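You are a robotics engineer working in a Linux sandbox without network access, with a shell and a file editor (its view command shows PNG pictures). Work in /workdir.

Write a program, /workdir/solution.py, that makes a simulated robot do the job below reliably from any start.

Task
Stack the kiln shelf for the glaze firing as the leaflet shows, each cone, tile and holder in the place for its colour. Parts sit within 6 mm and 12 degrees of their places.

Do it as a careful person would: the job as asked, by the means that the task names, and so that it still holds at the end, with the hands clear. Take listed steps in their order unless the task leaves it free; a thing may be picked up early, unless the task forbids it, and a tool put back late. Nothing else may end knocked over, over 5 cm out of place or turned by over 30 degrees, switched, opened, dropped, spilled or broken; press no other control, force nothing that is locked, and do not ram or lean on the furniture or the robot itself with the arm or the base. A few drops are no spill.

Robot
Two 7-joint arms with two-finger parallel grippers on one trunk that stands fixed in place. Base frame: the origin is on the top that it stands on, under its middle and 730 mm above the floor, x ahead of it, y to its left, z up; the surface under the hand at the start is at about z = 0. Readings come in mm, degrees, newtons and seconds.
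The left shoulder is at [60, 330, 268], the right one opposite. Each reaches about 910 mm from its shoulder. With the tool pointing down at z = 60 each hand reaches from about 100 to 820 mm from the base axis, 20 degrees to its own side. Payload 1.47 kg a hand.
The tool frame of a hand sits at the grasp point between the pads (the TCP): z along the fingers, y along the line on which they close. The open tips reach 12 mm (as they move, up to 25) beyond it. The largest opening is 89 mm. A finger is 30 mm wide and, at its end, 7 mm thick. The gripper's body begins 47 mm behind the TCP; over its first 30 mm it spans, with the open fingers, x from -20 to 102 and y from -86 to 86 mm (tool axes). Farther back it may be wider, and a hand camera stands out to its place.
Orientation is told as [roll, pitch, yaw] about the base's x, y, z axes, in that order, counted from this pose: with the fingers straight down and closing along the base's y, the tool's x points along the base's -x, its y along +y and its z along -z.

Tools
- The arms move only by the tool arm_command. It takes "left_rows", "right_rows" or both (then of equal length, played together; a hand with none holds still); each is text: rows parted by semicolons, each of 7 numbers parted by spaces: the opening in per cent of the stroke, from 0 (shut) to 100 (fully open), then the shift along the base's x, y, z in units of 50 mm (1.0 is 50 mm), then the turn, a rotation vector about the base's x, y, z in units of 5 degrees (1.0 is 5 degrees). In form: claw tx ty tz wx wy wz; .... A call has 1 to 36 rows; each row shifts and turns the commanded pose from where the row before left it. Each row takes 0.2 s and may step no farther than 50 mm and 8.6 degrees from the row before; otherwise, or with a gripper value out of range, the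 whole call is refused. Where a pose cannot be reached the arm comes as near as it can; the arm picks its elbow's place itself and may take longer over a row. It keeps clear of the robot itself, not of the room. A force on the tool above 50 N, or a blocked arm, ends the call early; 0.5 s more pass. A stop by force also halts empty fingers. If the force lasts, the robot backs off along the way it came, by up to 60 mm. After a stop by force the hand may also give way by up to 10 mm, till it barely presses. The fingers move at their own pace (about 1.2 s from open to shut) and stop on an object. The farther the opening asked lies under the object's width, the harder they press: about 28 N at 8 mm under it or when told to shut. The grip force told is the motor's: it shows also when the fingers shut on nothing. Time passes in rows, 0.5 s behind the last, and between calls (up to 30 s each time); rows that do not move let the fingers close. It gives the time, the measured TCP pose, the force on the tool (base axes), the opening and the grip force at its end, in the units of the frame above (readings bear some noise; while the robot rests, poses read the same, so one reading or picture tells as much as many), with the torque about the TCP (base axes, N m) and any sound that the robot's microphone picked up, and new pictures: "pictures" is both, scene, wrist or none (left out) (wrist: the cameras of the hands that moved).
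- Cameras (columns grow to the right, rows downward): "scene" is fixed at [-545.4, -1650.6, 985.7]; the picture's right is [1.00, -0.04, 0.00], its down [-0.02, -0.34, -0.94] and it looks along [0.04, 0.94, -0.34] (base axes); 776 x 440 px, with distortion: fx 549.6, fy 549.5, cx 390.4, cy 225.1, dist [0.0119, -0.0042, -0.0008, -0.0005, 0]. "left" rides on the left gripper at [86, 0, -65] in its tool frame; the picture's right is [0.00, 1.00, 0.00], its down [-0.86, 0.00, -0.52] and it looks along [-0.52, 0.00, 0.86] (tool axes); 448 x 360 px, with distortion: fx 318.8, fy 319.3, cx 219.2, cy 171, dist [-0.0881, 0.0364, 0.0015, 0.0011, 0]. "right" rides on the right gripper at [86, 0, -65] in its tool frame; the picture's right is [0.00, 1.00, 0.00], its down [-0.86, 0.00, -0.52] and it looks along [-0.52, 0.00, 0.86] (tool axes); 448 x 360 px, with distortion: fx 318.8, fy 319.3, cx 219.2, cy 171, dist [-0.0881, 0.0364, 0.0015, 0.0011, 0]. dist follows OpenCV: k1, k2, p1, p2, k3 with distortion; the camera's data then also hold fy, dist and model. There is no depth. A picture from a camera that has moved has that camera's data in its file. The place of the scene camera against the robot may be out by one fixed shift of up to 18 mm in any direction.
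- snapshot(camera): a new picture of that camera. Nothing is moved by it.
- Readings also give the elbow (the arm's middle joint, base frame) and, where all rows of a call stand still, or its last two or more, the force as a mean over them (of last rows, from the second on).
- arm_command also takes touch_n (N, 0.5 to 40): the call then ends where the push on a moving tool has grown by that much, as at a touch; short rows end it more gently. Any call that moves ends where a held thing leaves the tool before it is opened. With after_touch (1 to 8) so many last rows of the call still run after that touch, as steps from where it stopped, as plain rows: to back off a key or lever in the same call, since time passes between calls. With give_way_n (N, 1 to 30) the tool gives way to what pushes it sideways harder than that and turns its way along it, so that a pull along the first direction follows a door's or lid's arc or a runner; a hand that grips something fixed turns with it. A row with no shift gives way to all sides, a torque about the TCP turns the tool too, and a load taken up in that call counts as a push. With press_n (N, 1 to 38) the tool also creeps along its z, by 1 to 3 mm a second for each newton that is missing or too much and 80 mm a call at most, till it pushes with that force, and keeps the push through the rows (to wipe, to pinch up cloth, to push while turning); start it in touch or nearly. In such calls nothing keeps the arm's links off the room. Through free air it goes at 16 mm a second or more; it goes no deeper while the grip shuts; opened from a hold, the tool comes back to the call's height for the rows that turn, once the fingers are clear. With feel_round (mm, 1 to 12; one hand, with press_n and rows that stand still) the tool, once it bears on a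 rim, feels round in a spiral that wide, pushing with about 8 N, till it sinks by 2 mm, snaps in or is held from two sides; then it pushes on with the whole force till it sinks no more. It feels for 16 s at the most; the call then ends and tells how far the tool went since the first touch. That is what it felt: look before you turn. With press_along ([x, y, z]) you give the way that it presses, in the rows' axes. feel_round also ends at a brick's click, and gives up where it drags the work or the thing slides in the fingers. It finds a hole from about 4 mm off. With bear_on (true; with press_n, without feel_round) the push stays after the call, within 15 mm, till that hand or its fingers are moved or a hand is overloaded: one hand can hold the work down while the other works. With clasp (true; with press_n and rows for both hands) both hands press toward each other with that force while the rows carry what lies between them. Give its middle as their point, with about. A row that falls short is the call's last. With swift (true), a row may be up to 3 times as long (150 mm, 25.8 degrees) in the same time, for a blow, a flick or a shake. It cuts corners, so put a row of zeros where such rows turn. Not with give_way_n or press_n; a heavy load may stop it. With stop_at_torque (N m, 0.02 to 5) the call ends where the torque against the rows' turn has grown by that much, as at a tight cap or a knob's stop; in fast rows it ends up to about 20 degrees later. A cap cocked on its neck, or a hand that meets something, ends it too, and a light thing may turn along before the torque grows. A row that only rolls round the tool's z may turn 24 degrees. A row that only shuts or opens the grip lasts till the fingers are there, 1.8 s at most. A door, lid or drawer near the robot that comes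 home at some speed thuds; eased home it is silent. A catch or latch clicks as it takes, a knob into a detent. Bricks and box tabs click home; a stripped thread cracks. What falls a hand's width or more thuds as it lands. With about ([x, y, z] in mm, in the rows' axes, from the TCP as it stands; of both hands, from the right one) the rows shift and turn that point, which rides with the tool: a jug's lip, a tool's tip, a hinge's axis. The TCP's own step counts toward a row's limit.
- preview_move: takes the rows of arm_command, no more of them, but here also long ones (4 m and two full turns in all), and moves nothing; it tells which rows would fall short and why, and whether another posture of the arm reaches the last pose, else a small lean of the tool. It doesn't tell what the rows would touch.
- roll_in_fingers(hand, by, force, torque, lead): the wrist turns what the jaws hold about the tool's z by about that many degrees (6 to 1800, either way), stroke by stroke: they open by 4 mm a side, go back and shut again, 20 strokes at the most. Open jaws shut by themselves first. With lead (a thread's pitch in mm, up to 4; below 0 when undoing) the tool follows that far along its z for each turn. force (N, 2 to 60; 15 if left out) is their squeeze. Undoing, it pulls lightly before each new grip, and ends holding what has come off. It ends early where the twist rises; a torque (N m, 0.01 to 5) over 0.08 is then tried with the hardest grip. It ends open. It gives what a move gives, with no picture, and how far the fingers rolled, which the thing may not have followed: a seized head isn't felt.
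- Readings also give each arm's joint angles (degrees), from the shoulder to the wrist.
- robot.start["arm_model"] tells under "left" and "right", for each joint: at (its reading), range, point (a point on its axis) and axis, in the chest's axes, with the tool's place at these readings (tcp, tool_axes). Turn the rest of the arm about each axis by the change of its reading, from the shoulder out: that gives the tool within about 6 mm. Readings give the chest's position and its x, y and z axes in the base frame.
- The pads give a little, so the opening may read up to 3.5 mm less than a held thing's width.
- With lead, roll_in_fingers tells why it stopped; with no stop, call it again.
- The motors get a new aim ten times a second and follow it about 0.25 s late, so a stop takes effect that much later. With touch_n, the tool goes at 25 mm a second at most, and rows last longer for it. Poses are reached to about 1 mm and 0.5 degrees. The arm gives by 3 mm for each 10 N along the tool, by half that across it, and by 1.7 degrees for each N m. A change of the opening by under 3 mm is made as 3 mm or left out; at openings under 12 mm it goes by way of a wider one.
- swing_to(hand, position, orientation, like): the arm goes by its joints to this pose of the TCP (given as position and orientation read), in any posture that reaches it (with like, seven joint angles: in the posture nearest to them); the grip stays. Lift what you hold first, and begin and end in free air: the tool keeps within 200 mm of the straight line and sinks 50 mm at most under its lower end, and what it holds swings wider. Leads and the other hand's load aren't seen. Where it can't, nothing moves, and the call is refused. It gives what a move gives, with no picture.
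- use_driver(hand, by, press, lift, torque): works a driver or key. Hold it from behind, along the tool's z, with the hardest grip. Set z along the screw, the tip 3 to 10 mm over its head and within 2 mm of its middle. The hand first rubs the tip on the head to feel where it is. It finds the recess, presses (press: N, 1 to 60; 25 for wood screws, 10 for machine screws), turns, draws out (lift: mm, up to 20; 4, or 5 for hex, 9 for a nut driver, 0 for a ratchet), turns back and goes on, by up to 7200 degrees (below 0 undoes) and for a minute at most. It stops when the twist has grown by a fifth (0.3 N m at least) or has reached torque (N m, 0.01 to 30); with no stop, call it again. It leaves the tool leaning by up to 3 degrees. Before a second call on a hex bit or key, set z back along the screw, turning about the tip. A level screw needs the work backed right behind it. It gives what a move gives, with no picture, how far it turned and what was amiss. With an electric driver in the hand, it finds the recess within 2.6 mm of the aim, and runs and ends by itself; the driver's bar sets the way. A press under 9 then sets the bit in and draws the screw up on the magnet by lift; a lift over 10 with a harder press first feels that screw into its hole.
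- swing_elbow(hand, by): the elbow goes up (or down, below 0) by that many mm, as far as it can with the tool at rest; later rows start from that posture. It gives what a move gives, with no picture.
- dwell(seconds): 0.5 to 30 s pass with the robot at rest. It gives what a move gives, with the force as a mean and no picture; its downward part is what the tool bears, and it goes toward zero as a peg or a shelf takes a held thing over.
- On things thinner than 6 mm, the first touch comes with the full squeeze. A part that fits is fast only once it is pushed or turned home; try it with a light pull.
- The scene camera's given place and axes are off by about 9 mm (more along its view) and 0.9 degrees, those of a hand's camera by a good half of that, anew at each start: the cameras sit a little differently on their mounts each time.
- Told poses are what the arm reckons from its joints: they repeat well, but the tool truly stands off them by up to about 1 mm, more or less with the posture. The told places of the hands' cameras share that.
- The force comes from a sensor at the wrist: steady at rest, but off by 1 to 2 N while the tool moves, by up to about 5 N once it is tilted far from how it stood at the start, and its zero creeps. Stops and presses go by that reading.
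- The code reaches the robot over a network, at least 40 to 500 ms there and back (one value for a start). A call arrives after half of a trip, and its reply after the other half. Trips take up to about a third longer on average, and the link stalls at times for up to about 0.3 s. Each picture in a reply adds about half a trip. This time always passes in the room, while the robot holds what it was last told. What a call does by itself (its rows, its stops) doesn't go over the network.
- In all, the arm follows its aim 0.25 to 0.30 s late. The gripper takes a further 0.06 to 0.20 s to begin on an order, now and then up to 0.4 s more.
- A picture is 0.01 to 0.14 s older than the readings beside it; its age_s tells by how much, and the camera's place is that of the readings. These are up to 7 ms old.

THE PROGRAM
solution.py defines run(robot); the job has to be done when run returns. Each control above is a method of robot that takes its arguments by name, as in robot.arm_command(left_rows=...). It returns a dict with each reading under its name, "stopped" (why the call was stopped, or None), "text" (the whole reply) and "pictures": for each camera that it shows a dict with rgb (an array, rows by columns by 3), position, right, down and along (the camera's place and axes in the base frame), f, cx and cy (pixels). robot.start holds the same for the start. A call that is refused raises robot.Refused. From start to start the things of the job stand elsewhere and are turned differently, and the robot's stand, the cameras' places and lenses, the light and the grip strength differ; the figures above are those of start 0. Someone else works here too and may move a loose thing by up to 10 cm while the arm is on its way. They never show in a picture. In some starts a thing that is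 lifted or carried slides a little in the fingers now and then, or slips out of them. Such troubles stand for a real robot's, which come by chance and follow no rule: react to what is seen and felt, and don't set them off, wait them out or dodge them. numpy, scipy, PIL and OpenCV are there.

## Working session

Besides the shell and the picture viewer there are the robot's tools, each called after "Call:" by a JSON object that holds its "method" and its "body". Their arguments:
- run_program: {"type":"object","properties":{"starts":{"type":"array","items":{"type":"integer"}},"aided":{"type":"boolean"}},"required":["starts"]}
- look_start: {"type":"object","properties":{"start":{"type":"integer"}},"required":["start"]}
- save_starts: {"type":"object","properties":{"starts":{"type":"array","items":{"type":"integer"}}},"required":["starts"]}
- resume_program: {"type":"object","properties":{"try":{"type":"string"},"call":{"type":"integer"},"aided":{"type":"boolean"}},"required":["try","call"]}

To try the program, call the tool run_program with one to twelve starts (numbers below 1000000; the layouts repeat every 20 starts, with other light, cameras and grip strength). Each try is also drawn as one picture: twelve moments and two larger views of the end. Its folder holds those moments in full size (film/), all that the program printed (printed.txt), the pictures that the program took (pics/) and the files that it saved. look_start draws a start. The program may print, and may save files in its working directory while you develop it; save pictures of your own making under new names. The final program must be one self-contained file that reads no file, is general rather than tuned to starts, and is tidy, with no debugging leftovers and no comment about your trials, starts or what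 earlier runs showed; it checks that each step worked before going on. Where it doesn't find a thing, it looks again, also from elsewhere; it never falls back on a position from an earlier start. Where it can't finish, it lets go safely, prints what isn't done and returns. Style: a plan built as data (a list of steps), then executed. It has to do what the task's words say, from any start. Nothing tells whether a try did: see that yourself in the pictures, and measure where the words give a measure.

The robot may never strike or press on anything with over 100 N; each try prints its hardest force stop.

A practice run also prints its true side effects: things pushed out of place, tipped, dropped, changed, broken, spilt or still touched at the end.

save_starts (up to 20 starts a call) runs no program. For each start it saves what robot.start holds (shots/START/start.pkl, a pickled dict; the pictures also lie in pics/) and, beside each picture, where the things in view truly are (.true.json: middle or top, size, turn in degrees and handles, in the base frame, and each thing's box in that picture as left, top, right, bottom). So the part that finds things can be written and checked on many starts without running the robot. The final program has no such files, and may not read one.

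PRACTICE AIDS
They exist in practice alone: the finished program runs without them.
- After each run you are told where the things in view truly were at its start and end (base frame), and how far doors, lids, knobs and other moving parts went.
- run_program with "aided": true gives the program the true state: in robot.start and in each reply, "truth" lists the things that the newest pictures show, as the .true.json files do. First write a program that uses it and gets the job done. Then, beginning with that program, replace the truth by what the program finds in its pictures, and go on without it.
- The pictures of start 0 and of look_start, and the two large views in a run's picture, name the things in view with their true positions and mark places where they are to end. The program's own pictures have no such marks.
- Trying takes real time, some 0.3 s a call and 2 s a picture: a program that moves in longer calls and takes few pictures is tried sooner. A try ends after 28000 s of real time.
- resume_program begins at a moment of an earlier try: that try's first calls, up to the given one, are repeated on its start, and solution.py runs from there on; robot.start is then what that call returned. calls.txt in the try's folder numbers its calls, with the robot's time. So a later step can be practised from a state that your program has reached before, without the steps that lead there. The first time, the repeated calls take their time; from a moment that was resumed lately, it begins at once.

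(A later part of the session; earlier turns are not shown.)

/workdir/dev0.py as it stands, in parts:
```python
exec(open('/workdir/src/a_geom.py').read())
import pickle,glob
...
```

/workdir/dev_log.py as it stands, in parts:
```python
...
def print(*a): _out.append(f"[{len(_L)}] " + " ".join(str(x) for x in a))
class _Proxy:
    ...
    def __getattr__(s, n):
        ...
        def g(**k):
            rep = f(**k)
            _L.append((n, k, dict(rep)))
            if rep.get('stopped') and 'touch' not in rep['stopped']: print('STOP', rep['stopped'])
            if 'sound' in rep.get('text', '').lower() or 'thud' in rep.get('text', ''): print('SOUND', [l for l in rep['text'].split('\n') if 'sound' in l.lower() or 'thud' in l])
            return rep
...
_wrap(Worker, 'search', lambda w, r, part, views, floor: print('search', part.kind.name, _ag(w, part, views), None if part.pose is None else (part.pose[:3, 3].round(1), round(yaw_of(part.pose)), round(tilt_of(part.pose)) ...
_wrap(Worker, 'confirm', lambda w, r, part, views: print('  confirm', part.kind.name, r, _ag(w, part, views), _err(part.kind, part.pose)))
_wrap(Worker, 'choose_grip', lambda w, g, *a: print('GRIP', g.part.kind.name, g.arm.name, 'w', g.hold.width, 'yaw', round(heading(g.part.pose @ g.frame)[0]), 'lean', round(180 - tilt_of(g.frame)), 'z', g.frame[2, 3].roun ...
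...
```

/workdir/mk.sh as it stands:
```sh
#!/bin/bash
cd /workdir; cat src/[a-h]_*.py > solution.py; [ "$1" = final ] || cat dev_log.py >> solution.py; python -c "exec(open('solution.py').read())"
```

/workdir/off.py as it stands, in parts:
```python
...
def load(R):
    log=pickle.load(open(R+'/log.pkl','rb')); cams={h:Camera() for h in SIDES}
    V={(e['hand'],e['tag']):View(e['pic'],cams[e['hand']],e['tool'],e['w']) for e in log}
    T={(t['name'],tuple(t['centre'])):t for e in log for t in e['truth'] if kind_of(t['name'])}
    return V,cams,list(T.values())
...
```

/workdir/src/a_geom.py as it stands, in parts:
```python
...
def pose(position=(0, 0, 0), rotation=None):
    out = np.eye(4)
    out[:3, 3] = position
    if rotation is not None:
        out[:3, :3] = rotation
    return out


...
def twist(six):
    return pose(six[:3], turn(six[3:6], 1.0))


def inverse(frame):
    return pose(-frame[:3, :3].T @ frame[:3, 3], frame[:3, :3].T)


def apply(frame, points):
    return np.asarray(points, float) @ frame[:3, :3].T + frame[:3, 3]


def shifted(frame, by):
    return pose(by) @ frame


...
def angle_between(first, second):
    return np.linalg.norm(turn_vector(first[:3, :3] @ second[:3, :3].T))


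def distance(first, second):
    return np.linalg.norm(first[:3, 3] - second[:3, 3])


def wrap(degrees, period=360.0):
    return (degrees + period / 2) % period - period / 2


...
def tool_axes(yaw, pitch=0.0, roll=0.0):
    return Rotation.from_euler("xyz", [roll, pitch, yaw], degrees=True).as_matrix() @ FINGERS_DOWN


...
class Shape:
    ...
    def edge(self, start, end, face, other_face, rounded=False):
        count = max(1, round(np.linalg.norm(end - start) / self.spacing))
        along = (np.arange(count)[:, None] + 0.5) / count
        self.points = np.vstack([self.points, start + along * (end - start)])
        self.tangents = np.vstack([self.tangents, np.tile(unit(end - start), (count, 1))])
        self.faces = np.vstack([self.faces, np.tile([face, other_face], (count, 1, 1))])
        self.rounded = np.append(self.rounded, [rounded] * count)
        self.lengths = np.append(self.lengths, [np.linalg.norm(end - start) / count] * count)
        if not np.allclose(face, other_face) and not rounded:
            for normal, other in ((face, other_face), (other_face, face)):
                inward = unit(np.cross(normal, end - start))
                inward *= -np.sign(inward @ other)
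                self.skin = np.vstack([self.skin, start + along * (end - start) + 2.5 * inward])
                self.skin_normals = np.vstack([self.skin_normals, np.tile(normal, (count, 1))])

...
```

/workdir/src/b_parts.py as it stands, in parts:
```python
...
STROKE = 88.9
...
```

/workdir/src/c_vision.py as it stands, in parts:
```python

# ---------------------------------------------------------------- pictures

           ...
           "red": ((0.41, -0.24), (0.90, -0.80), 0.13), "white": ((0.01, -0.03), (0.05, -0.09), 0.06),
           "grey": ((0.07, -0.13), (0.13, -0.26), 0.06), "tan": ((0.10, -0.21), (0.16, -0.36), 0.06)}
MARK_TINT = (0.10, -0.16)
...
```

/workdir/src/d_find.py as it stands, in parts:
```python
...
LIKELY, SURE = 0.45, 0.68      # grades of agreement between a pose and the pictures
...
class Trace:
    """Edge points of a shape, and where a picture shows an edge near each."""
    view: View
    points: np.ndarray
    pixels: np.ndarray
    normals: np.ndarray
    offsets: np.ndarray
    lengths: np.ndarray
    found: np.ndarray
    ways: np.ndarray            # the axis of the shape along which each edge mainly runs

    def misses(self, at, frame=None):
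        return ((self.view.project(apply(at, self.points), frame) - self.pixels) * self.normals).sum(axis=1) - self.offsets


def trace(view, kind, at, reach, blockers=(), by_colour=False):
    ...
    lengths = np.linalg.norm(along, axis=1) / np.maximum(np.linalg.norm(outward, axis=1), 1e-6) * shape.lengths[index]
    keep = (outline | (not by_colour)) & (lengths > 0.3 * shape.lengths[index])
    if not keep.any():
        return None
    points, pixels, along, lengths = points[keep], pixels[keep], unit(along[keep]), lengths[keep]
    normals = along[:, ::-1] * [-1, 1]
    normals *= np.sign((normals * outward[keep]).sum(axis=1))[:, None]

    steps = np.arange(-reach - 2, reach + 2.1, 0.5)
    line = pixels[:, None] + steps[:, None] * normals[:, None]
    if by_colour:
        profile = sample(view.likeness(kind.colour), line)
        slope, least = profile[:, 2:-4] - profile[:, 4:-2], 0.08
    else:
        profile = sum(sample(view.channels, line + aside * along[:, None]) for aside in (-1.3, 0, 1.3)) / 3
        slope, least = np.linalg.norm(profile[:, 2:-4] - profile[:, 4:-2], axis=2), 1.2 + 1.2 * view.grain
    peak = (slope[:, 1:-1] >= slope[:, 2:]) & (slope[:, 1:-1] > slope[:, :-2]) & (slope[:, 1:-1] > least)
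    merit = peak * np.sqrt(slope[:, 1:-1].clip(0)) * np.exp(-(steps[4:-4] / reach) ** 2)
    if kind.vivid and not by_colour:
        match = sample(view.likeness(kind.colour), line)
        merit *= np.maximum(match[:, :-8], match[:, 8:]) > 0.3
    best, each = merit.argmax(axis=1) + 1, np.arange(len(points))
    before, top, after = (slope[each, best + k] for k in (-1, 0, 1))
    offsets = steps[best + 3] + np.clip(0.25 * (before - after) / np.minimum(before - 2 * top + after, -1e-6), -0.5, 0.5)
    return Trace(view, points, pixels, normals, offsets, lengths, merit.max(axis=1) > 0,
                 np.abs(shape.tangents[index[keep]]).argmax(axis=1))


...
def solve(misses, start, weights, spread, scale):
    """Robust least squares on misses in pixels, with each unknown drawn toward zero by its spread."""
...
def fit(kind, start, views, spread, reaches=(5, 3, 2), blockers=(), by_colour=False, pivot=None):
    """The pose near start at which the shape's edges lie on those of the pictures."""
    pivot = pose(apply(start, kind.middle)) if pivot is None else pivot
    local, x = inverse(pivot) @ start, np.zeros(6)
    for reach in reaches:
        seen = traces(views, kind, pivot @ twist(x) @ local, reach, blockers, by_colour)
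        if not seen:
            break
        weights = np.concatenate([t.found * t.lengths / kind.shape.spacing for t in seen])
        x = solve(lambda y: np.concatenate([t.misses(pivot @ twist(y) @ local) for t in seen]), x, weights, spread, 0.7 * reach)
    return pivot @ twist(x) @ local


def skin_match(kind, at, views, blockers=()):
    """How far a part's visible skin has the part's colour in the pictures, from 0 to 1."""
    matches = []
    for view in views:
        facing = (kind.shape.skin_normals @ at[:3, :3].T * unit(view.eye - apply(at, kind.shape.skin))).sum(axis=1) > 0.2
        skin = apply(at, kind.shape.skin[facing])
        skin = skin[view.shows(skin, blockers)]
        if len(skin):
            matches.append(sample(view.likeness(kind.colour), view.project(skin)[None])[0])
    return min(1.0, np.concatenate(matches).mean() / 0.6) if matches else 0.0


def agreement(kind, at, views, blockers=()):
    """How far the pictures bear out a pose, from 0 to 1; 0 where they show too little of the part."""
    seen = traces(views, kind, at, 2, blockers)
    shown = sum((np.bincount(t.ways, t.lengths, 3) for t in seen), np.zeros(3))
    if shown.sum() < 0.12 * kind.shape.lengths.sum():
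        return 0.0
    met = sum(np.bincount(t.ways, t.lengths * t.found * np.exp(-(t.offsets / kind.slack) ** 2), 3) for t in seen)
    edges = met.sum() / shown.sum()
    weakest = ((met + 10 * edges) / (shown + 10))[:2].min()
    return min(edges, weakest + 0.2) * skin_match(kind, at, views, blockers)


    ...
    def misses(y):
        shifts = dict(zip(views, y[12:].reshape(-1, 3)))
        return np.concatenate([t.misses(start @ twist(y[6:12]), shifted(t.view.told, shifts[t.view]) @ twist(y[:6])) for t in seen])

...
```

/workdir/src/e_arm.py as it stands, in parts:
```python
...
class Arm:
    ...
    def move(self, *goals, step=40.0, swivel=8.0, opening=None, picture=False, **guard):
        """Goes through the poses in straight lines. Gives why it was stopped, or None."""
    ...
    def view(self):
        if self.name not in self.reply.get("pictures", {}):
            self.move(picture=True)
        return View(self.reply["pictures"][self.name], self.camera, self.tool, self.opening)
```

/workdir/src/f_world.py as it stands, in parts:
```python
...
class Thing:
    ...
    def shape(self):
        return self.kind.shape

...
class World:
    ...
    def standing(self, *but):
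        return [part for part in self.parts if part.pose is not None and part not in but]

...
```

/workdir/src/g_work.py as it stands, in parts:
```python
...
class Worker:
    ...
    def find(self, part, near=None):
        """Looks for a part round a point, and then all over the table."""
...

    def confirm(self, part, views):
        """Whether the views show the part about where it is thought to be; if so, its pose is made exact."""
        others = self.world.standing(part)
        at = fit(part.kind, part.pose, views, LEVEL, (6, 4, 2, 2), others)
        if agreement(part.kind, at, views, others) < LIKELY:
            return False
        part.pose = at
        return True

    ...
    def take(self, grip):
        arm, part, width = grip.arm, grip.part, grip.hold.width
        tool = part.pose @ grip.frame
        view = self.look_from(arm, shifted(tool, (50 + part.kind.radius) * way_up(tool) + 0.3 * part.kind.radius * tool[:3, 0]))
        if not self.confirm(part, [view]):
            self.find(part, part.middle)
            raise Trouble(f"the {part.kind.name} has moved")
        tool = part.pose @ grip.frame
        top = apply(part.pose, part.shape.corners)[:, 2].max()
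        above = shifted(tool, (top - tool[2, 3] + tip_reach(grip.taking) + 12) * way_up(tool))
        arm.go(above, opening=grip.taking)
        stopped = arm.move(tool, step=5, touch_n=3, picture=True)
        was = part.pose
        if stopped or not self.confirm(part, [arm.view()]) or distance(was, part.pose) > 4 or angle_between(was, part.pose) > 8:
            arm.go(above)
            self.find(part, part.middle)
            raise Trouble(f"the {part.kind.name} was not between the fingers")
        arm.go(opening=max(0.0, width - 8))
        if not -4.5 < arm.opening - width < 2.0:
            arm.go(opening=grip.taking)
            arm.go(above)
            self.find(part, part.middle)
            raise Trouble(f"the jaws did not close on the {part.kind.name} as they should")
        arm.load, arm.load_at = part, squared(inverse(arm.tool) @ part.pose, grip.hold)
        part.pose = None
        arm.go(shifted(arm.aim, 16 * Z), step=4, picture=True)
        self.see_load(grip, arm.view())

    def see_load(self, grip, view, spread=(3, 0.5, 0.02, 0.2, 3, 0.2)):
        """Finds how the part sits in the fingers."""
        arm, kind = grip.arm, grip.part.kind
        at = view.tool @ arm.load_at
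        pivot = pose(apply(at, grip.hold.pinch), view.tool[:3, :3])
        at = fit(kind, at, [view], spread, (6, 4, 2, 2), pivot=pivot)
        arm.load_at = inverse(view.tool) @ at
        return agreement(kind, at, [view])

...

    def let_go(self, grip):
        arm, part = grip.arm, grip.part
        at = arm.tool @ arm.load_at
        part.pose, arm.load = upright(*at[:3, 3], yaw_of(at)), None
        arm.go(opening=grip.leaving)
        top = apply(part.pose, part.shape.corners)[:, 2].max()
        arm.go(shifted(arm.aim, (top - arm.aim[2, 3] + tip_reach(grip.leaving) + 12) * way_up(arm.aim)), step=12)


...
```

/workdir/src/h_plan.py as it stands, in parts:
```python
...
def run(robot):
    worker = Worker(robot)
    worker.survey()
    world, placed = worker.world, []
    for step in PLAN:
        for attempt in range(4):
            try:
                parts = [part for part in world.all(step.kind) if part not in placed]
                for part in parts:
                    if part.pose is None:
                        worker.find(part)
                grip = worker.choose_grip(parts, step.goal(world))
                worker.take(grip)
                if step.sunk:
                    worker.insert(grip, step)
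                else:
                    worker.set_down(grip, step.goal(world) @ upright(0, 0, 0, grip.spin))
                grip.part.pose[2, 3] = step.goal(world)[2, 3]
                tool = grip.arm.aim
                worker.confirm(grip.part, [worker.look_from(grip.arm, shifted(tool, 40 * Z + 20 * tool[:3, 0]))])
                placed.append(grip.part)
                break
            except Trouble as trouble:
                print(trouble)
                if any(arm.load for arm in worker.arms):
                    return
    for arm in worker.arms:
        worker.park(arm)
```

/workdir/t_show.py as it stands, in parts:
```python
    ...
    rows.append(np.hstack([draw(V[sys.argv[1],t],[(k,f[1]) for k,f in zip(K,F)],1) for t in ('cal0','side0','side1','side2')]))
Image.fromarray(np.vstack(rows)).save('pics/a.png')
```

View /workdir/runs/010_start0/film.png

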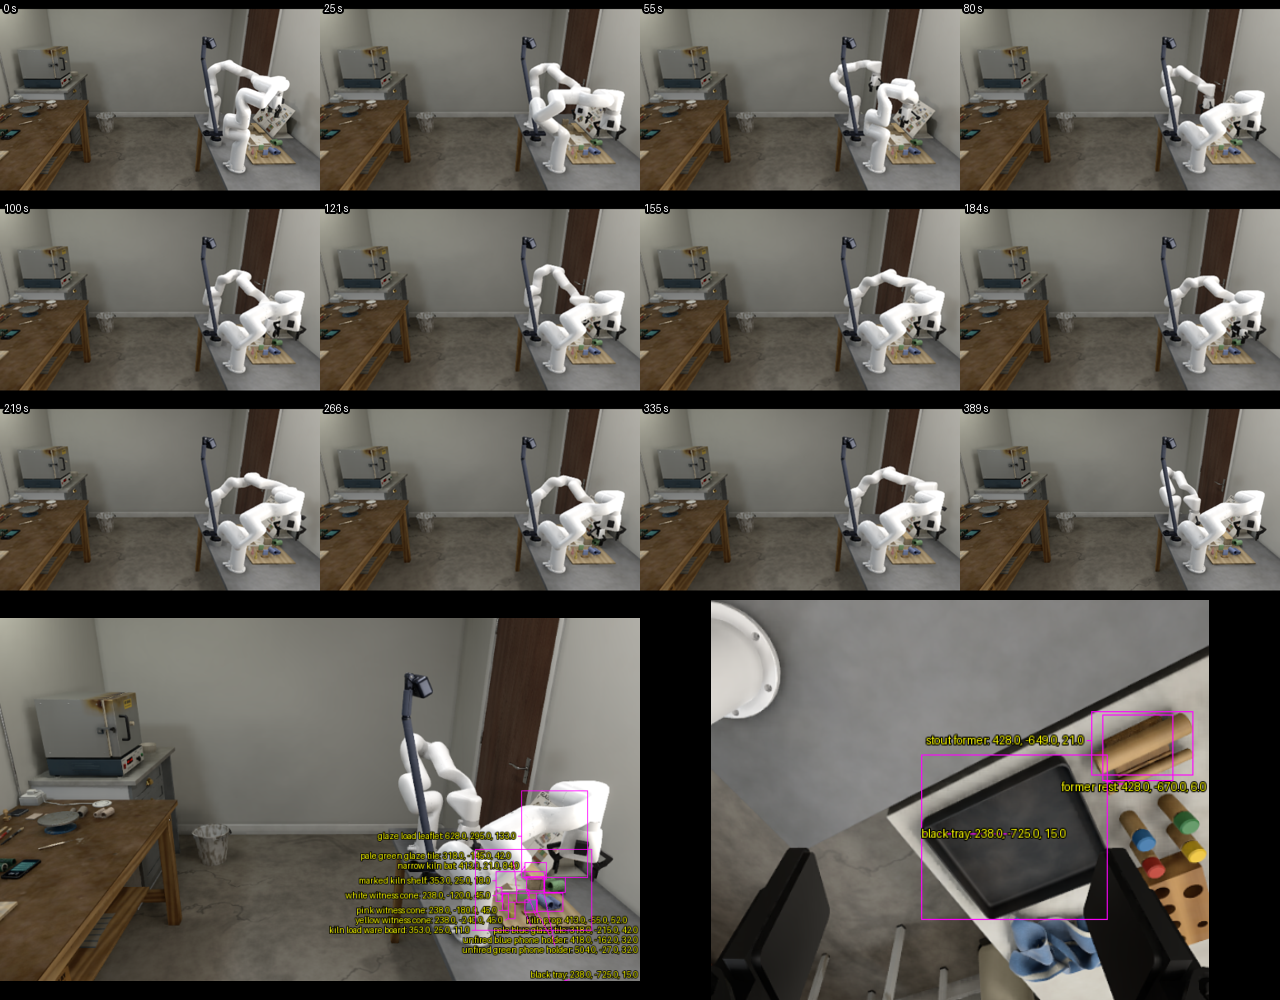

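```bash
cd /workdir && cat > lv.py <<'EOF'
import sys,pickle,numpy as np,cv2
from PIL import Image
# lv.py run cols scale calls...   (call numbers as in dev.txt)
R,cols,sc=sys.argv[1],int(sys.argv[2]),float(sys.argv[3])
st,L=pickle.load(open(f'runs/{R}/log.pkl','rb'))
ims=[]
for a in sys.argv[4:]:
    i=int(a)
    while not L[i-1][2].get('pictures'): i-=1
    for h,p in L[i-1][2]['pictures'].items():
        im=cv2.resize(np.ascontiguousarray(p['rgb']),None,fx=sc,fy=sc,interpolation=cv2.INTER_CUBIC)
        cv2.putText(im,f'{i} {h}',(3,14),0,0.5,(255,0,255),1);ims.append(im)
while len(ims)%cols: ims.append(ims[0]*0)
Image.fromarray(np.vstack([np.hstack(ims[i:i+cols]) for i in range(0,len(ims),cols)])).save('pics/a.png')
EOF
cat > lt.py <<'EOF'
import sys,pickle,numpy as np
st,L=pickle.load(open(f'runs/{sys.argv[1]}/log.pkl','rb'))
w=sys.argv[4] if len(sys.argv)>4 else None
for i in range(int(sys.argv[2]),min(len(L),int(sys.argv[3]))+1):
    n,k,r=L[i-1]
    if n!='arm_command': print(i,n,r['text'][:200]); continue
    h='left' if 'left_rows' in k else 'right'
    rows=k[h+'_rows'].split(';')
    print(i,h,r['time_s'],len(rows),'claw',rows[0].split()[0][:5],r[h+'_position'],r[h+'_orientation'],'F',r[h+'_contact_force'],'T',r[h+'_torque'],'w',r[h+'_gripper_width'],r[h+'_grasp_force'],(r['stopped'] or '')[:70],[ (t['centre'],t['yaw'],t['tilt']) for t in r.get('truth',[]) if w and w in t['name'] and r.get('pictures')])
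EOF
python lv.py 010_start0 4 1 22 38 43 47 123 114 187 189; python lt.py 010_start0 185 189 setter; python lt.py 010_start0 22 30 prop
```

```text
185 left 381.3 22 claw 100.0 [213.0, 177.7, 175.9] [-0.1, 0.0, 94.1] F [-0.1, -0.1, 0.1] T [-0.01, -0.02, 0.0] w 88.8 0.0  [([212.0, 205.0, 21.0], -86.0, 0)]
186 left 383.0 3 claw 73.11 [210.8, 203.9, 61.4] [0.2, -0.1, 94.2] F [0.0, -0.1, 0.0] T [-0.01, 0.01, 0.0] w 64.7 0.0  []
187 left 384.9 6 claw 73.11 [211.2, 204.1, 37.9] [0.2, -0.1, 94.2] F [0.1, 0.1, 0.0] T [-0.03, 0.02, 0.0] w 64.7 0.1  [([212.0, 205.0, 21.0], -86.0, 0)]
188 left 387.1 1 claw 41.61 [211.0, 204.2, 38.0] [0.1, -0.1, 94.2] F [0.1, 0.6, 0.1] T [-0.14, 0.01, 0.0] w 44.9 27.8  []
189 left 388.9 5 claw 41.61 [210.9, 204.3, 54.6] [0.1, -0.1, 94.2] F [0.0, -0.1, 0.3] T [-0.02, 0.01, 0.01] w 36.3 0.0 stopped in row 5 (left hand): the held thing left the tool; the comman [([212.0, 205.0, 21.0], -85.0, 0)]
22 left 84.1 10 claw 85.48 [382.6, 340.8, 53.8] [-0.1, 0.0, 84.0] F [-0.1, -0.2, 0.0] T [0.02, -0.01, 0.0] w 75.9 0.1  [([383.0, 340.0, 40.0], -96.0, 0), ([380.0, 214.0, 40.0], -108.0, 0)]
23 left 86.5 1 claw 53.99 [382.7, 340.6, 53.9] [-0.1, 0.0, 84.0] F [-0.2, -0.1, 0.4] T [0.01, 0.01, 0.01] w 56.1 27.2  []
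24 left 88.2 5 claw 53.99 [382.2, 340.2, 70.7] [-0.1, 0.0, 84.0] F [0.0, -0.2, -1.4] T [0.03, 0.01, 0.0] w 56.1 27.0  [([382.0, 340.0, 56.0], -96.0, 0), ([380.0, 214.0, 40.0], -108.0, 0)]
25 left 93.2 20 claw 53.99 [413.0, -55.2, 76.8] [-0.1, 0.1, 90.1] F [-0.2, 0.0, -1.1] T [-0.01, -0.02, 0.01] w 56.1 28.0  [([413.0, -56.0, 62.0], -90.0, 0), ([380.0, 214.0, 40.0], -108.0, 0)]
26 left 94.4 2 claw 53.99 [413.3, -55.1, 70.7] [-0.1, 0.1, 90.1] F [-0.1, -0.1, -0.9] T [0.03, 0.01, 0.01] w 56.1 27.1  []
27 left 96.5 14 claw 53.99 [413.3, -54.6, 65.9] [-0.1, 0.1, 90.1] F [-0.1, -0.3, 0.5] T [0.04, 0.04, 0.01] w 56.1 27.7 stopped in row 7 (left hand): the force on the tool changed by as much [([413.0, -55.0, 52.0], -90.0, 0), ([380.0, 214.0, 40.0], -108.0, 0)]
28 left 97.9 1 claw 85.48 [413.3, -54.7, 65.8] [-0.1, 0.1, 90.1] F [-0.2, -0.1, 0.1] T [0.01, -0.02, 0.0] w 76.6 0.0  []
29 left 99.5 4 claw 85.48 [413.0, -54.6, 108.1] [-0.1, 0.1, 90.1] F [-0.3, 0.0, -0.1] T [0.0, -0.03, 0.0] w 76.6 0.1  []
30 left 101.3 5 claw 100.0 [413.0, -74.5, 148.3] [0.0, 0.0, 90.1] F [-0.1, 0.0, -0.2] T [0.0, -0.01, 0.0] w 88.4 0.1  [([413.0, -55.0, 52.0], -90.0, 0), ([380.0, 214.0, 40.0], -108.0, 0)]
```

View /workdir/pics/a.png

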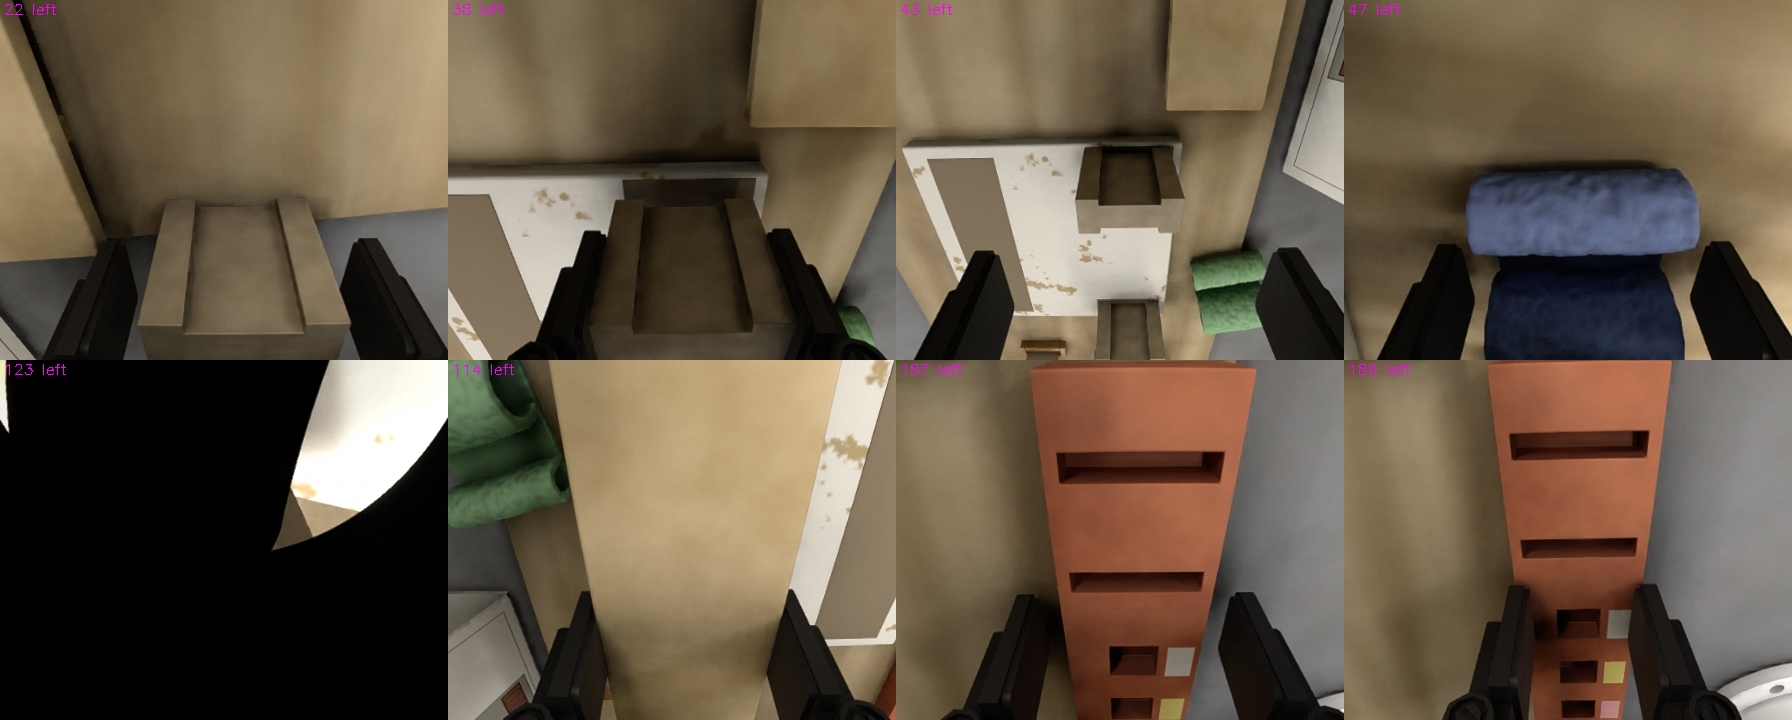

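```bash
cd /workdir && cat > tr.py <<'EOF'
# true in-hand position over a run
import sys,pickle,glob,numpy as np
for f in sorted(glob.glob('/workdir/src/[a]_*.py')): exec(open(f).read())
np.set_printoptions(suppress=True,precision=1,linewidth=200)
st,L=pickle.load(open(f'runs/{sys.argv[1]}/log.pkl','rb'))
for i,(n,k,r) in enumerate(L,1):
    if n!='arm_command' or not r.get('pictures'): continue
    h='left' if 'left_rows' in k else 'right'
    if r[h+'_grasp_force']<5 and not r['stopped']: continue
    ro,p,y=r[h+'_orientation']; T=pose(r[h+'_position'],tool_axes(y,p,ro))
    if not r['truth']: continue
    t=min(r['truth'],key=lambda t:np.linalg.norm(T[:3,3]-t['centre']))
    print(i,r['time_s'],t['name'][:22],apply(inverse(T),t['centre']),round(wrap(t['yaw']-y,90)),t['tilt'],'w',r[h+'_gripper_width'],r[h+'_grasp_force'],'F',r[h+'_contact_force'],(r['stopped'] or '')[28:60])
EOF
python tr.py 010_start0; python - <<'EOF'
import pickle
st,L=pickle.load(open('/workdir/runs/010_start0/log.pkl','rb'))
print(L[188][2]['text']); print(L[188][2].keys())
EOF
```

```text
24 88.2 kiln prop [ 0.2  0.2 14.7] 0 0 w 56.1 27.0 F [0.0, -0.2, -1.4] 
25 93.2 kiln prop [ 0.8  0.  14.8] 0 0 w 56.1 28.0 F [-0.2, 0.0, -1.1] 
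27 96.5 kiln prop [ 0.4  0.3 13.9] 0 0 w 56.1 27.7 F [-0.1, -0.3, 0.5] : the force on the tool changed 
36 113.2 kiln prop [-0.9  0.1 15.6] 0 0 w 56.1 27.5 F [0.0, 0.0, -1.2] 
38 122.4 kiln prop [-0.3  0.  15.5] 0 0 w 56.1 27.2 F [-0.2, 0.0, -1.1] 
40 125.8 kiln prop [-1.  -0.1 15. ] 0 0 w 56.1 27.7 F [-0.2, 0.0, 0.2] : the force on the tool changed 
113 242.1 narrow kiln bat [-0.   0.4 12. ] 0 0 w 58.1 26.9 F [-0.1, 0.0, -2.2] 
114 250.2 narrow kiln bat [-0.   0.2 11.9] 0 1 w 58.1 26.6 F [-0.2, 0.3, -2.1] 
116 253.3 narrow kiln bat [-0.1  0.1 12. ] 0 1 w 58.1 27.8 F [-0.1, 0.2, -1.7] : the force on the tool changed 
189 388.9 test setter [-0.6 -1.2 33.6] 1 0 w 36.3 0.0 F [0.0, -0.1, 0.3] : the held thing left the tool; 
time_s: 388.9
left_position: [210.9, 204.3, 54.6]
left_orientation: [0.1, -0.1, 94.2]
left_contact_force: [0.0, -0.1, 0.3]
left_torque: [-0.02, 0.01, 0.01]
left_gripper_width: 36.3
left_grasp_force: 0.0
left_joint angles: [63.4, -45.1, -39.3, 180.7, -39.7, 44.6, -21.8]
left_elbow: [10.1, 505.2, 504.0]
right_position: [279.4, -470.7, 329.5]
right_orientation: [-0.1, -0.1, -120.0]
right_contact_force: [0.1, 0.0, 0.5]
right_torque: [-0.01, 0.02, 0.0]
right_gripper_width: 88.8
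right_grasp_force: 0.1
right_joint angles: [47.7, -70.8, -37.8, 131.7, -37.9, 109.8, -41.3]
right_elbow: [-93.1, -546.0, 403.0]
left joints allow a turn about the tool's z of: [170.0, -200.0]
chest position: [0.0, 0.1, 268.1]
chest axes: [[1.0, 0.0, 0.0], [0.0, 1.0, 0.0], [0.0, 0.0, 1.0]]
stopped in row 5 (left hand): the held thing left the tool; the commanded pose is now the measured one
dict_keys(['stopped', 'text', 'time_s', 'left_position', 'left_orientation', 'left_contact_force', 'left_torque', 'left_gripper_width', 'left_grasp_force', 'left_joint angles', 'left_elbow', 'right_position', 'right_orientation', 'right_contact_force', 'right_torque', 'right_gripper_width', 'right_grasp_force', 'right_joint angles', 'right_elbow', "left joints allow a turn about the tool's z of", 'chest position', 'chest axes', 'stopped in row 5 (left hand)', 'truth', 'pictures'])
```

```bash
cd /workdir && python - <<'EOF'
s=open('src/a_geom.py').read()
s=s.replace('''        if not np.allclose(face, other_face) and not rounded:
            for normal, other in ((face, other_face), (other_face, face)):
''','''        if not np.allclose(face, other_face):
            for normal, other in ((face, other_face), (other_face, face))[:2 - rounded]:
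''')
open('src/a_geom.py','w').write(s)
s=open('src/c_vision.py').read()
s=s.replace('"grey": ((0.07, -0.13), (0.13, -0.26), 0.06), "tan": ((0.10, -0.21), (0.16, -0.36), 0.06)}','"grey": ((0.07, -0.13), (0.22, -0.50), 0.08), "tan": ((0.10, -0.21), (0.24, -0.60), 0.08)}')
open('src/c_vision.py','w').write(s)
s=open('src/d_find.py').read()
s=s.replace('''    ways: np.ndarray            # the axis of the shape along which each edge mainly runs
''','''    ways: np.ndarray            # the axis of the shape along which each edge mainly runs
    zoom: float                 # by how much all allowances in pixels are widened, as the camera is so near
''').replace("np.abs(shape.tangents[index[keep]]).argmax(axis=1))","np.abs(shape.tangents[index[keep]]).argmax(axis=1), zoom)")
s=s.replace('''    steps = np.arange(-reach - 2''','''    zoom = max(1.0, 200 / np.linalg.norm(eye - kind.middle))
    reach = round(reach * zoom)
    steps = np.arange(-reach - 2''')
s=s.replace("np.exp(-(t.offsets / kind.slack) ** 2)","np.exp(-(t.offsets / (kind.slack * t.zoom)) ** 2)")
s=s.replace('''        weights = np.concatenate([t.found * t.lengths / kind.shape.spacing for t in seen])
        x = solve(lambda y: np.concatenate([t.misses(pivot @ twist(y) @ local) for t in seen]), x, weights, spread, 0.7 * reach)
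''','''        weights = np.concatenate([t.found * t.lengths / t.lengths.sum() for t in seen]) * 40
        x = solve(lambda y: np.concatenate([t.misses(pivot @ twist(y) @ local) / t.zoom for t in seen]),
                  x, weights, spread, 0.7 * reach)
''').replace("t.found * t.lengths / t.lengths.sum() for t in seen]) * 40","t.found * t.lengths / max(t.lengths.sum(), 40 * kind.shape.spacing) for t in seen]) * 40")
s=s.replace("np.concatenate(matches).mean() / 0.6","np.concatenate(matches).mean() / 0.45")
s=s.replace('''def agreement(kind, at, views, blockers=()):
    """How far the pictures bear out a pose, from 0 to 1; 0 where they show too little of the part."""''','''def agreement(kind, at, views, blockers=(), unseen=0.0):
    """How far the pictures bear out a pose, from 0 to 1; unseen where they show too little of the part."""''').replace('''kind.shape.lengths.sum():
        return 0.0''','''kind.shape.lengths.sum():
        return unseen''')
open('src/d_find.py','w').write(s)

s=open('src/g_work.py').read()
s=s.replace('''    def confirm(self, part, views):''','''    def confirm(self, part, views, unseen=0.0):''').replace("if agreement(part.kind, at, views, others) < LIKELY:","if agreement(part.kind, at, views, others, unseen) < LIKELY:")
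s=s.replace('''        was = part.pose
        if stopped or not self.confirm(part, [arm.view()]) or distance(was, part.pose) > 4 or angle_between(was, part.pose) > 8:''','''        view, others = arm.view(), self.world.standing(part)
        at = fit(part.kind, part.pose, [view], (1.5, 1.5, 0.5, 0.3, 0.3, 2), (4, 2, 2), others)
        if stopped or agreement(part.kind, at, [view], others, 1.0) < LIKELY or distance(at, part.pose) > 4:''')
s=s.replace("spread=(3, 0.5, 0.02, 0.2, 3, 0.2)","spread=(1.0, 0.5, 0.2, 0.2, 2, 0.2)")
s=s.replace('''    def let_go(self''','''    def recover(self):
        for arm in self.arms:
            if arm.load:
                part, arm.load = arm.load, None
                if arm.reply[f"{arm.name}_grasp_force"] > 5:
                    arm.move(shifted(arm.aim, -150 * Z), step=3, touch_n=2.5)
                arm.move(opening=min(STROKE, arm.asked_opening + 24))
                near = arm.aim[:3, 3]
                arm.move(shifted(arm.aim, 80 * Z))
                self.find(part, near)

    def let_go(self''')
open('src/g_work.py','w').write(s)
s=open('src/h_plan.py').read()
s=s.replace('''                if any(arm.load for arm in worker.arms):
                    return
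''','''                worker.recover()
''').replace('''                worker.recover()
''','''                worker.recover()
        else:
            break
''')
open('src/h_plan.py','w').write(s)
s=open('dev_log.py').read()
s=s.replace("lambda w, r, part, views: print('  confirm'","lambda w, r, part, views, *a: print('  confirm'").replace("'touch' not in rep['stopped']","'as much as was asked' not in rep['stopped']")
open('dev_log.py','w').write(s)
EOF
./mk.sh
```

```text
(no output)
```

Call:
{"method": "run_program", "body": {"starts": [0,4], "aided": true}}

```text
start 0: the program ran to its end; ended at 379 s after 158 calls; force stops 0; side effects: none; picture: runs/011_start0/film.png
truly, at the start (base frame, mm): kiln prop middle [383.0, 340.0, 40.0], turned -96.0 degrees; kiln prop middle [380.0, 214.0, 40.0], turned -108.0 degrees; narrow kiln bat middle [463.0, 240.0, 27.0], turned -90.0 degrees; pink witness cone middle [238.0, -180.0, 45.0], turned -90.0 degrees; yellow witness cone middle [238.0, -240.0, 45.0], turned -90.0 degrees; white witness cone middle [238.0, -120.0, 45.0], turned -90.0 degrees; pale blue glaze tile middle [318.0, -215.0, 42.0], turned -90.0 degrees; unfired blue phone holder middle [418.0, -162.0, 32.0], turned 14.0 degrees; pale green glaze tile middle [318.0, -145.0, 42.0], turned -90.0 degrees; unfired green phone holder middle [504.0, -27.0, 32.0], turned 104.0 degrees; glaze load leaflet middle [628.0, 295.0, 133.0], turned -90.0 degrees; marked kiln shelf middle [353.0, 25.0, 18.0], turned -90.0 degrees; kiln load ware board middle [353.0, 25.0, 11.0], turned -90.0 degrees
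truly, at the end (base frame, mm): kiln prop middle [413.0, -55.0, 52.0], turned -90.0 degrees; kiln prop middle [413.0, 105.0, 52.0], turned 90.0 degrees; narrow kiln bat middle [413.0, 22.0, 84.0], turned 90.0 degrees; test setter middle [297.0, 27.0, 33.0], turned -90.0 degrees; pink witness cone middle [238.0, -180.0, 45.0], turned -90.0 degrees; yellow witness cone middle [297.0, 64.0, 66.0], turned -88.0 degrees; white witness cone middle [238.0, -120.0, 45.0], turned -90.0 degrees; pale blue glaze tile middle [318.0, -215.0, 42.0], turned -90.0 degrees; unfired blue phone holder middle [414.0, 19.0, 44.0], turned -90.0 degrees; pale green glaze tile middle [318.0, -145.0, 42.0], turned -90.0 degrees; unfired green phone holder middle [415.0, 24.0, 109.0], turned -90.0 degrees; marked kiln shelf middle [353.0, 25.0, 18.0], turned -90.0 degrees
[158] Traceback (most recent call last):
  File "solution.py", line 1265, in run
    worker.insert(grip, step)
    ~~~~~~~~~~~~~^^^^^^^^^^^^
  File "solution.py", line 1190, in insert
    raise Trouble("it does not go in")
<run_path>.Trouble: it does not go in

During handling of the above exception, another exception occurred:

Traceback (most recent call last):
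  File "solution.py", line 1323, in run
    try: _run(_Proxy(robot))
         ~~~~^^^^^^^^^^^^^^^
  File "solution.py", line 1275, in run
    worker.recover()
    ~~~~~~~~~~~~~~^^
  File "solution.py", line 1201, in recover
    self.find(part, near)
    ~~~~~~~~~^^^^^^^^^^^^
  File "solution.py", line 1097, in find
    raise Trouble(f"the {part.kind.name} is not to be seen")
<run_path>.Trouble: the yellow cone is not to be seen

[158] cpu 18 calls 158

start 4: the program ran to its end; ended at 354 s after 158 calls; force stops 0; side effects: none; picture: runs/011_start4/film.png
truly, at the start (base frame, mm): kiln prop middle [347.0, 397.0, 40.0], turned 163.0 degrees; kiln prop middle [361.0, 272.0, 40.0], turned -144.0 degrees; narrow kiln bat middle [463.0, 340.0, 27.0], turned -90.0 degrees; test setter middle [207.0, 234.0, 21.0], turned -88.0 degrees; pink witness cone middle [238.0, -80.0, 45.0], turned -90.0 degrees; yellow witness cone middle [238.0, -140.0, 45.0], turned -90.0 degrees; white witness cone middle [238.0, -20.0, 45.0], turned -90.0 degrees; pale blue glaze tile middle [318.0, -115.0, 42.0], turned -90.0 degrees; unfired blue phone holder middle [428.0, -36.0, 32.0], turned -90.0 degrees; pale green glaze tile middle [318.0, -45.0, 42.0], turned -90.0 degrees; unfired green phone holder middle [395.0, -147.0, 32.0], turned 111.0 degrees; glaze load leaflet middle [628.0, 395.0, 133.0], turned -90.0 degrees; marked kiln shelf middle [353.0, 125.0, 18.0], turned -90.0 degrees; kiln load ware board middle [353.0, 125.0, 11.0], turned -90.0 degrees
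truly, at the end (base frame, mm): kiln prop middle [413.0, 44.0, 52.0], turned 90.0 degrees; kiln prop middle [413.0, 204.0, 52.0], turned 90.0 degrees; narrow kiln bat middle [414.0, 124.0, 84.0], turned -90.0 degrees; test setter middle [298.0, 125.0, 33.0], turned -90.0 degrees; pink witness cone middle [238.0, -80.0, 45.0], turned -90.0 degrees; yellow witness cone middle [298.0, 163.0, 66.0], turned -90.0 degrees; white witness cone middle [238.0, -20.0, 45.0], turned -90.0 degrees; pale blue glaze tile middle [318.0, -115.0, 42.0], turned -90.0 degrees; unfired blue phone holder middle [413.0, 124.0, 44.0], turned -90.0 degrees; pale green glaze tile middle [318.0, -45.0, 42.0], turned -90.0 degrees; unfired green phone holder middle [412.0, 126.0, 109.0], turned -90.0 degrees; glaze load leaflet middle [628.0, 395.0, 133.0], turned -90.0 degrees; marked kiln shelf middle [353.0, 125.0, 18.0], turned -90.0 degrees
[158] Traceback (most recent call last):
  File "solution.py", line 1265, in run
    worker.insert(grip, step)
    ~~~~~~~~~~~~~^^^^^^^^^^^^
  File "solution.py", line 1190, in insert
    raise Trouble("it does not go in")
<run_path>.Trouble: it does not go in

During handling of the above exception, another exception occurred:

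Traceback (most recent call last):
  File "solution.py", line 1323, in run
    try: _run(_Proxy(robot))
         ~~~~^^^^^^^^^^^^^^^
  File "solution.py", line 1275, in run
    worker.recover()
    ~~~~~~~~~~~~~~^^
  File "solution.py", line 1201, in recover
    self.find(part, near)
    ~~~~~~~~~^^^^^^^^^^^^
  File "solution.py", line 1097, in find
    raise Trouble(f"the {part.kind.name} is not to be seen")
<run_path>.Trouble: the yellow cone is not to be seen

[158] cpu 19 calls 158
```

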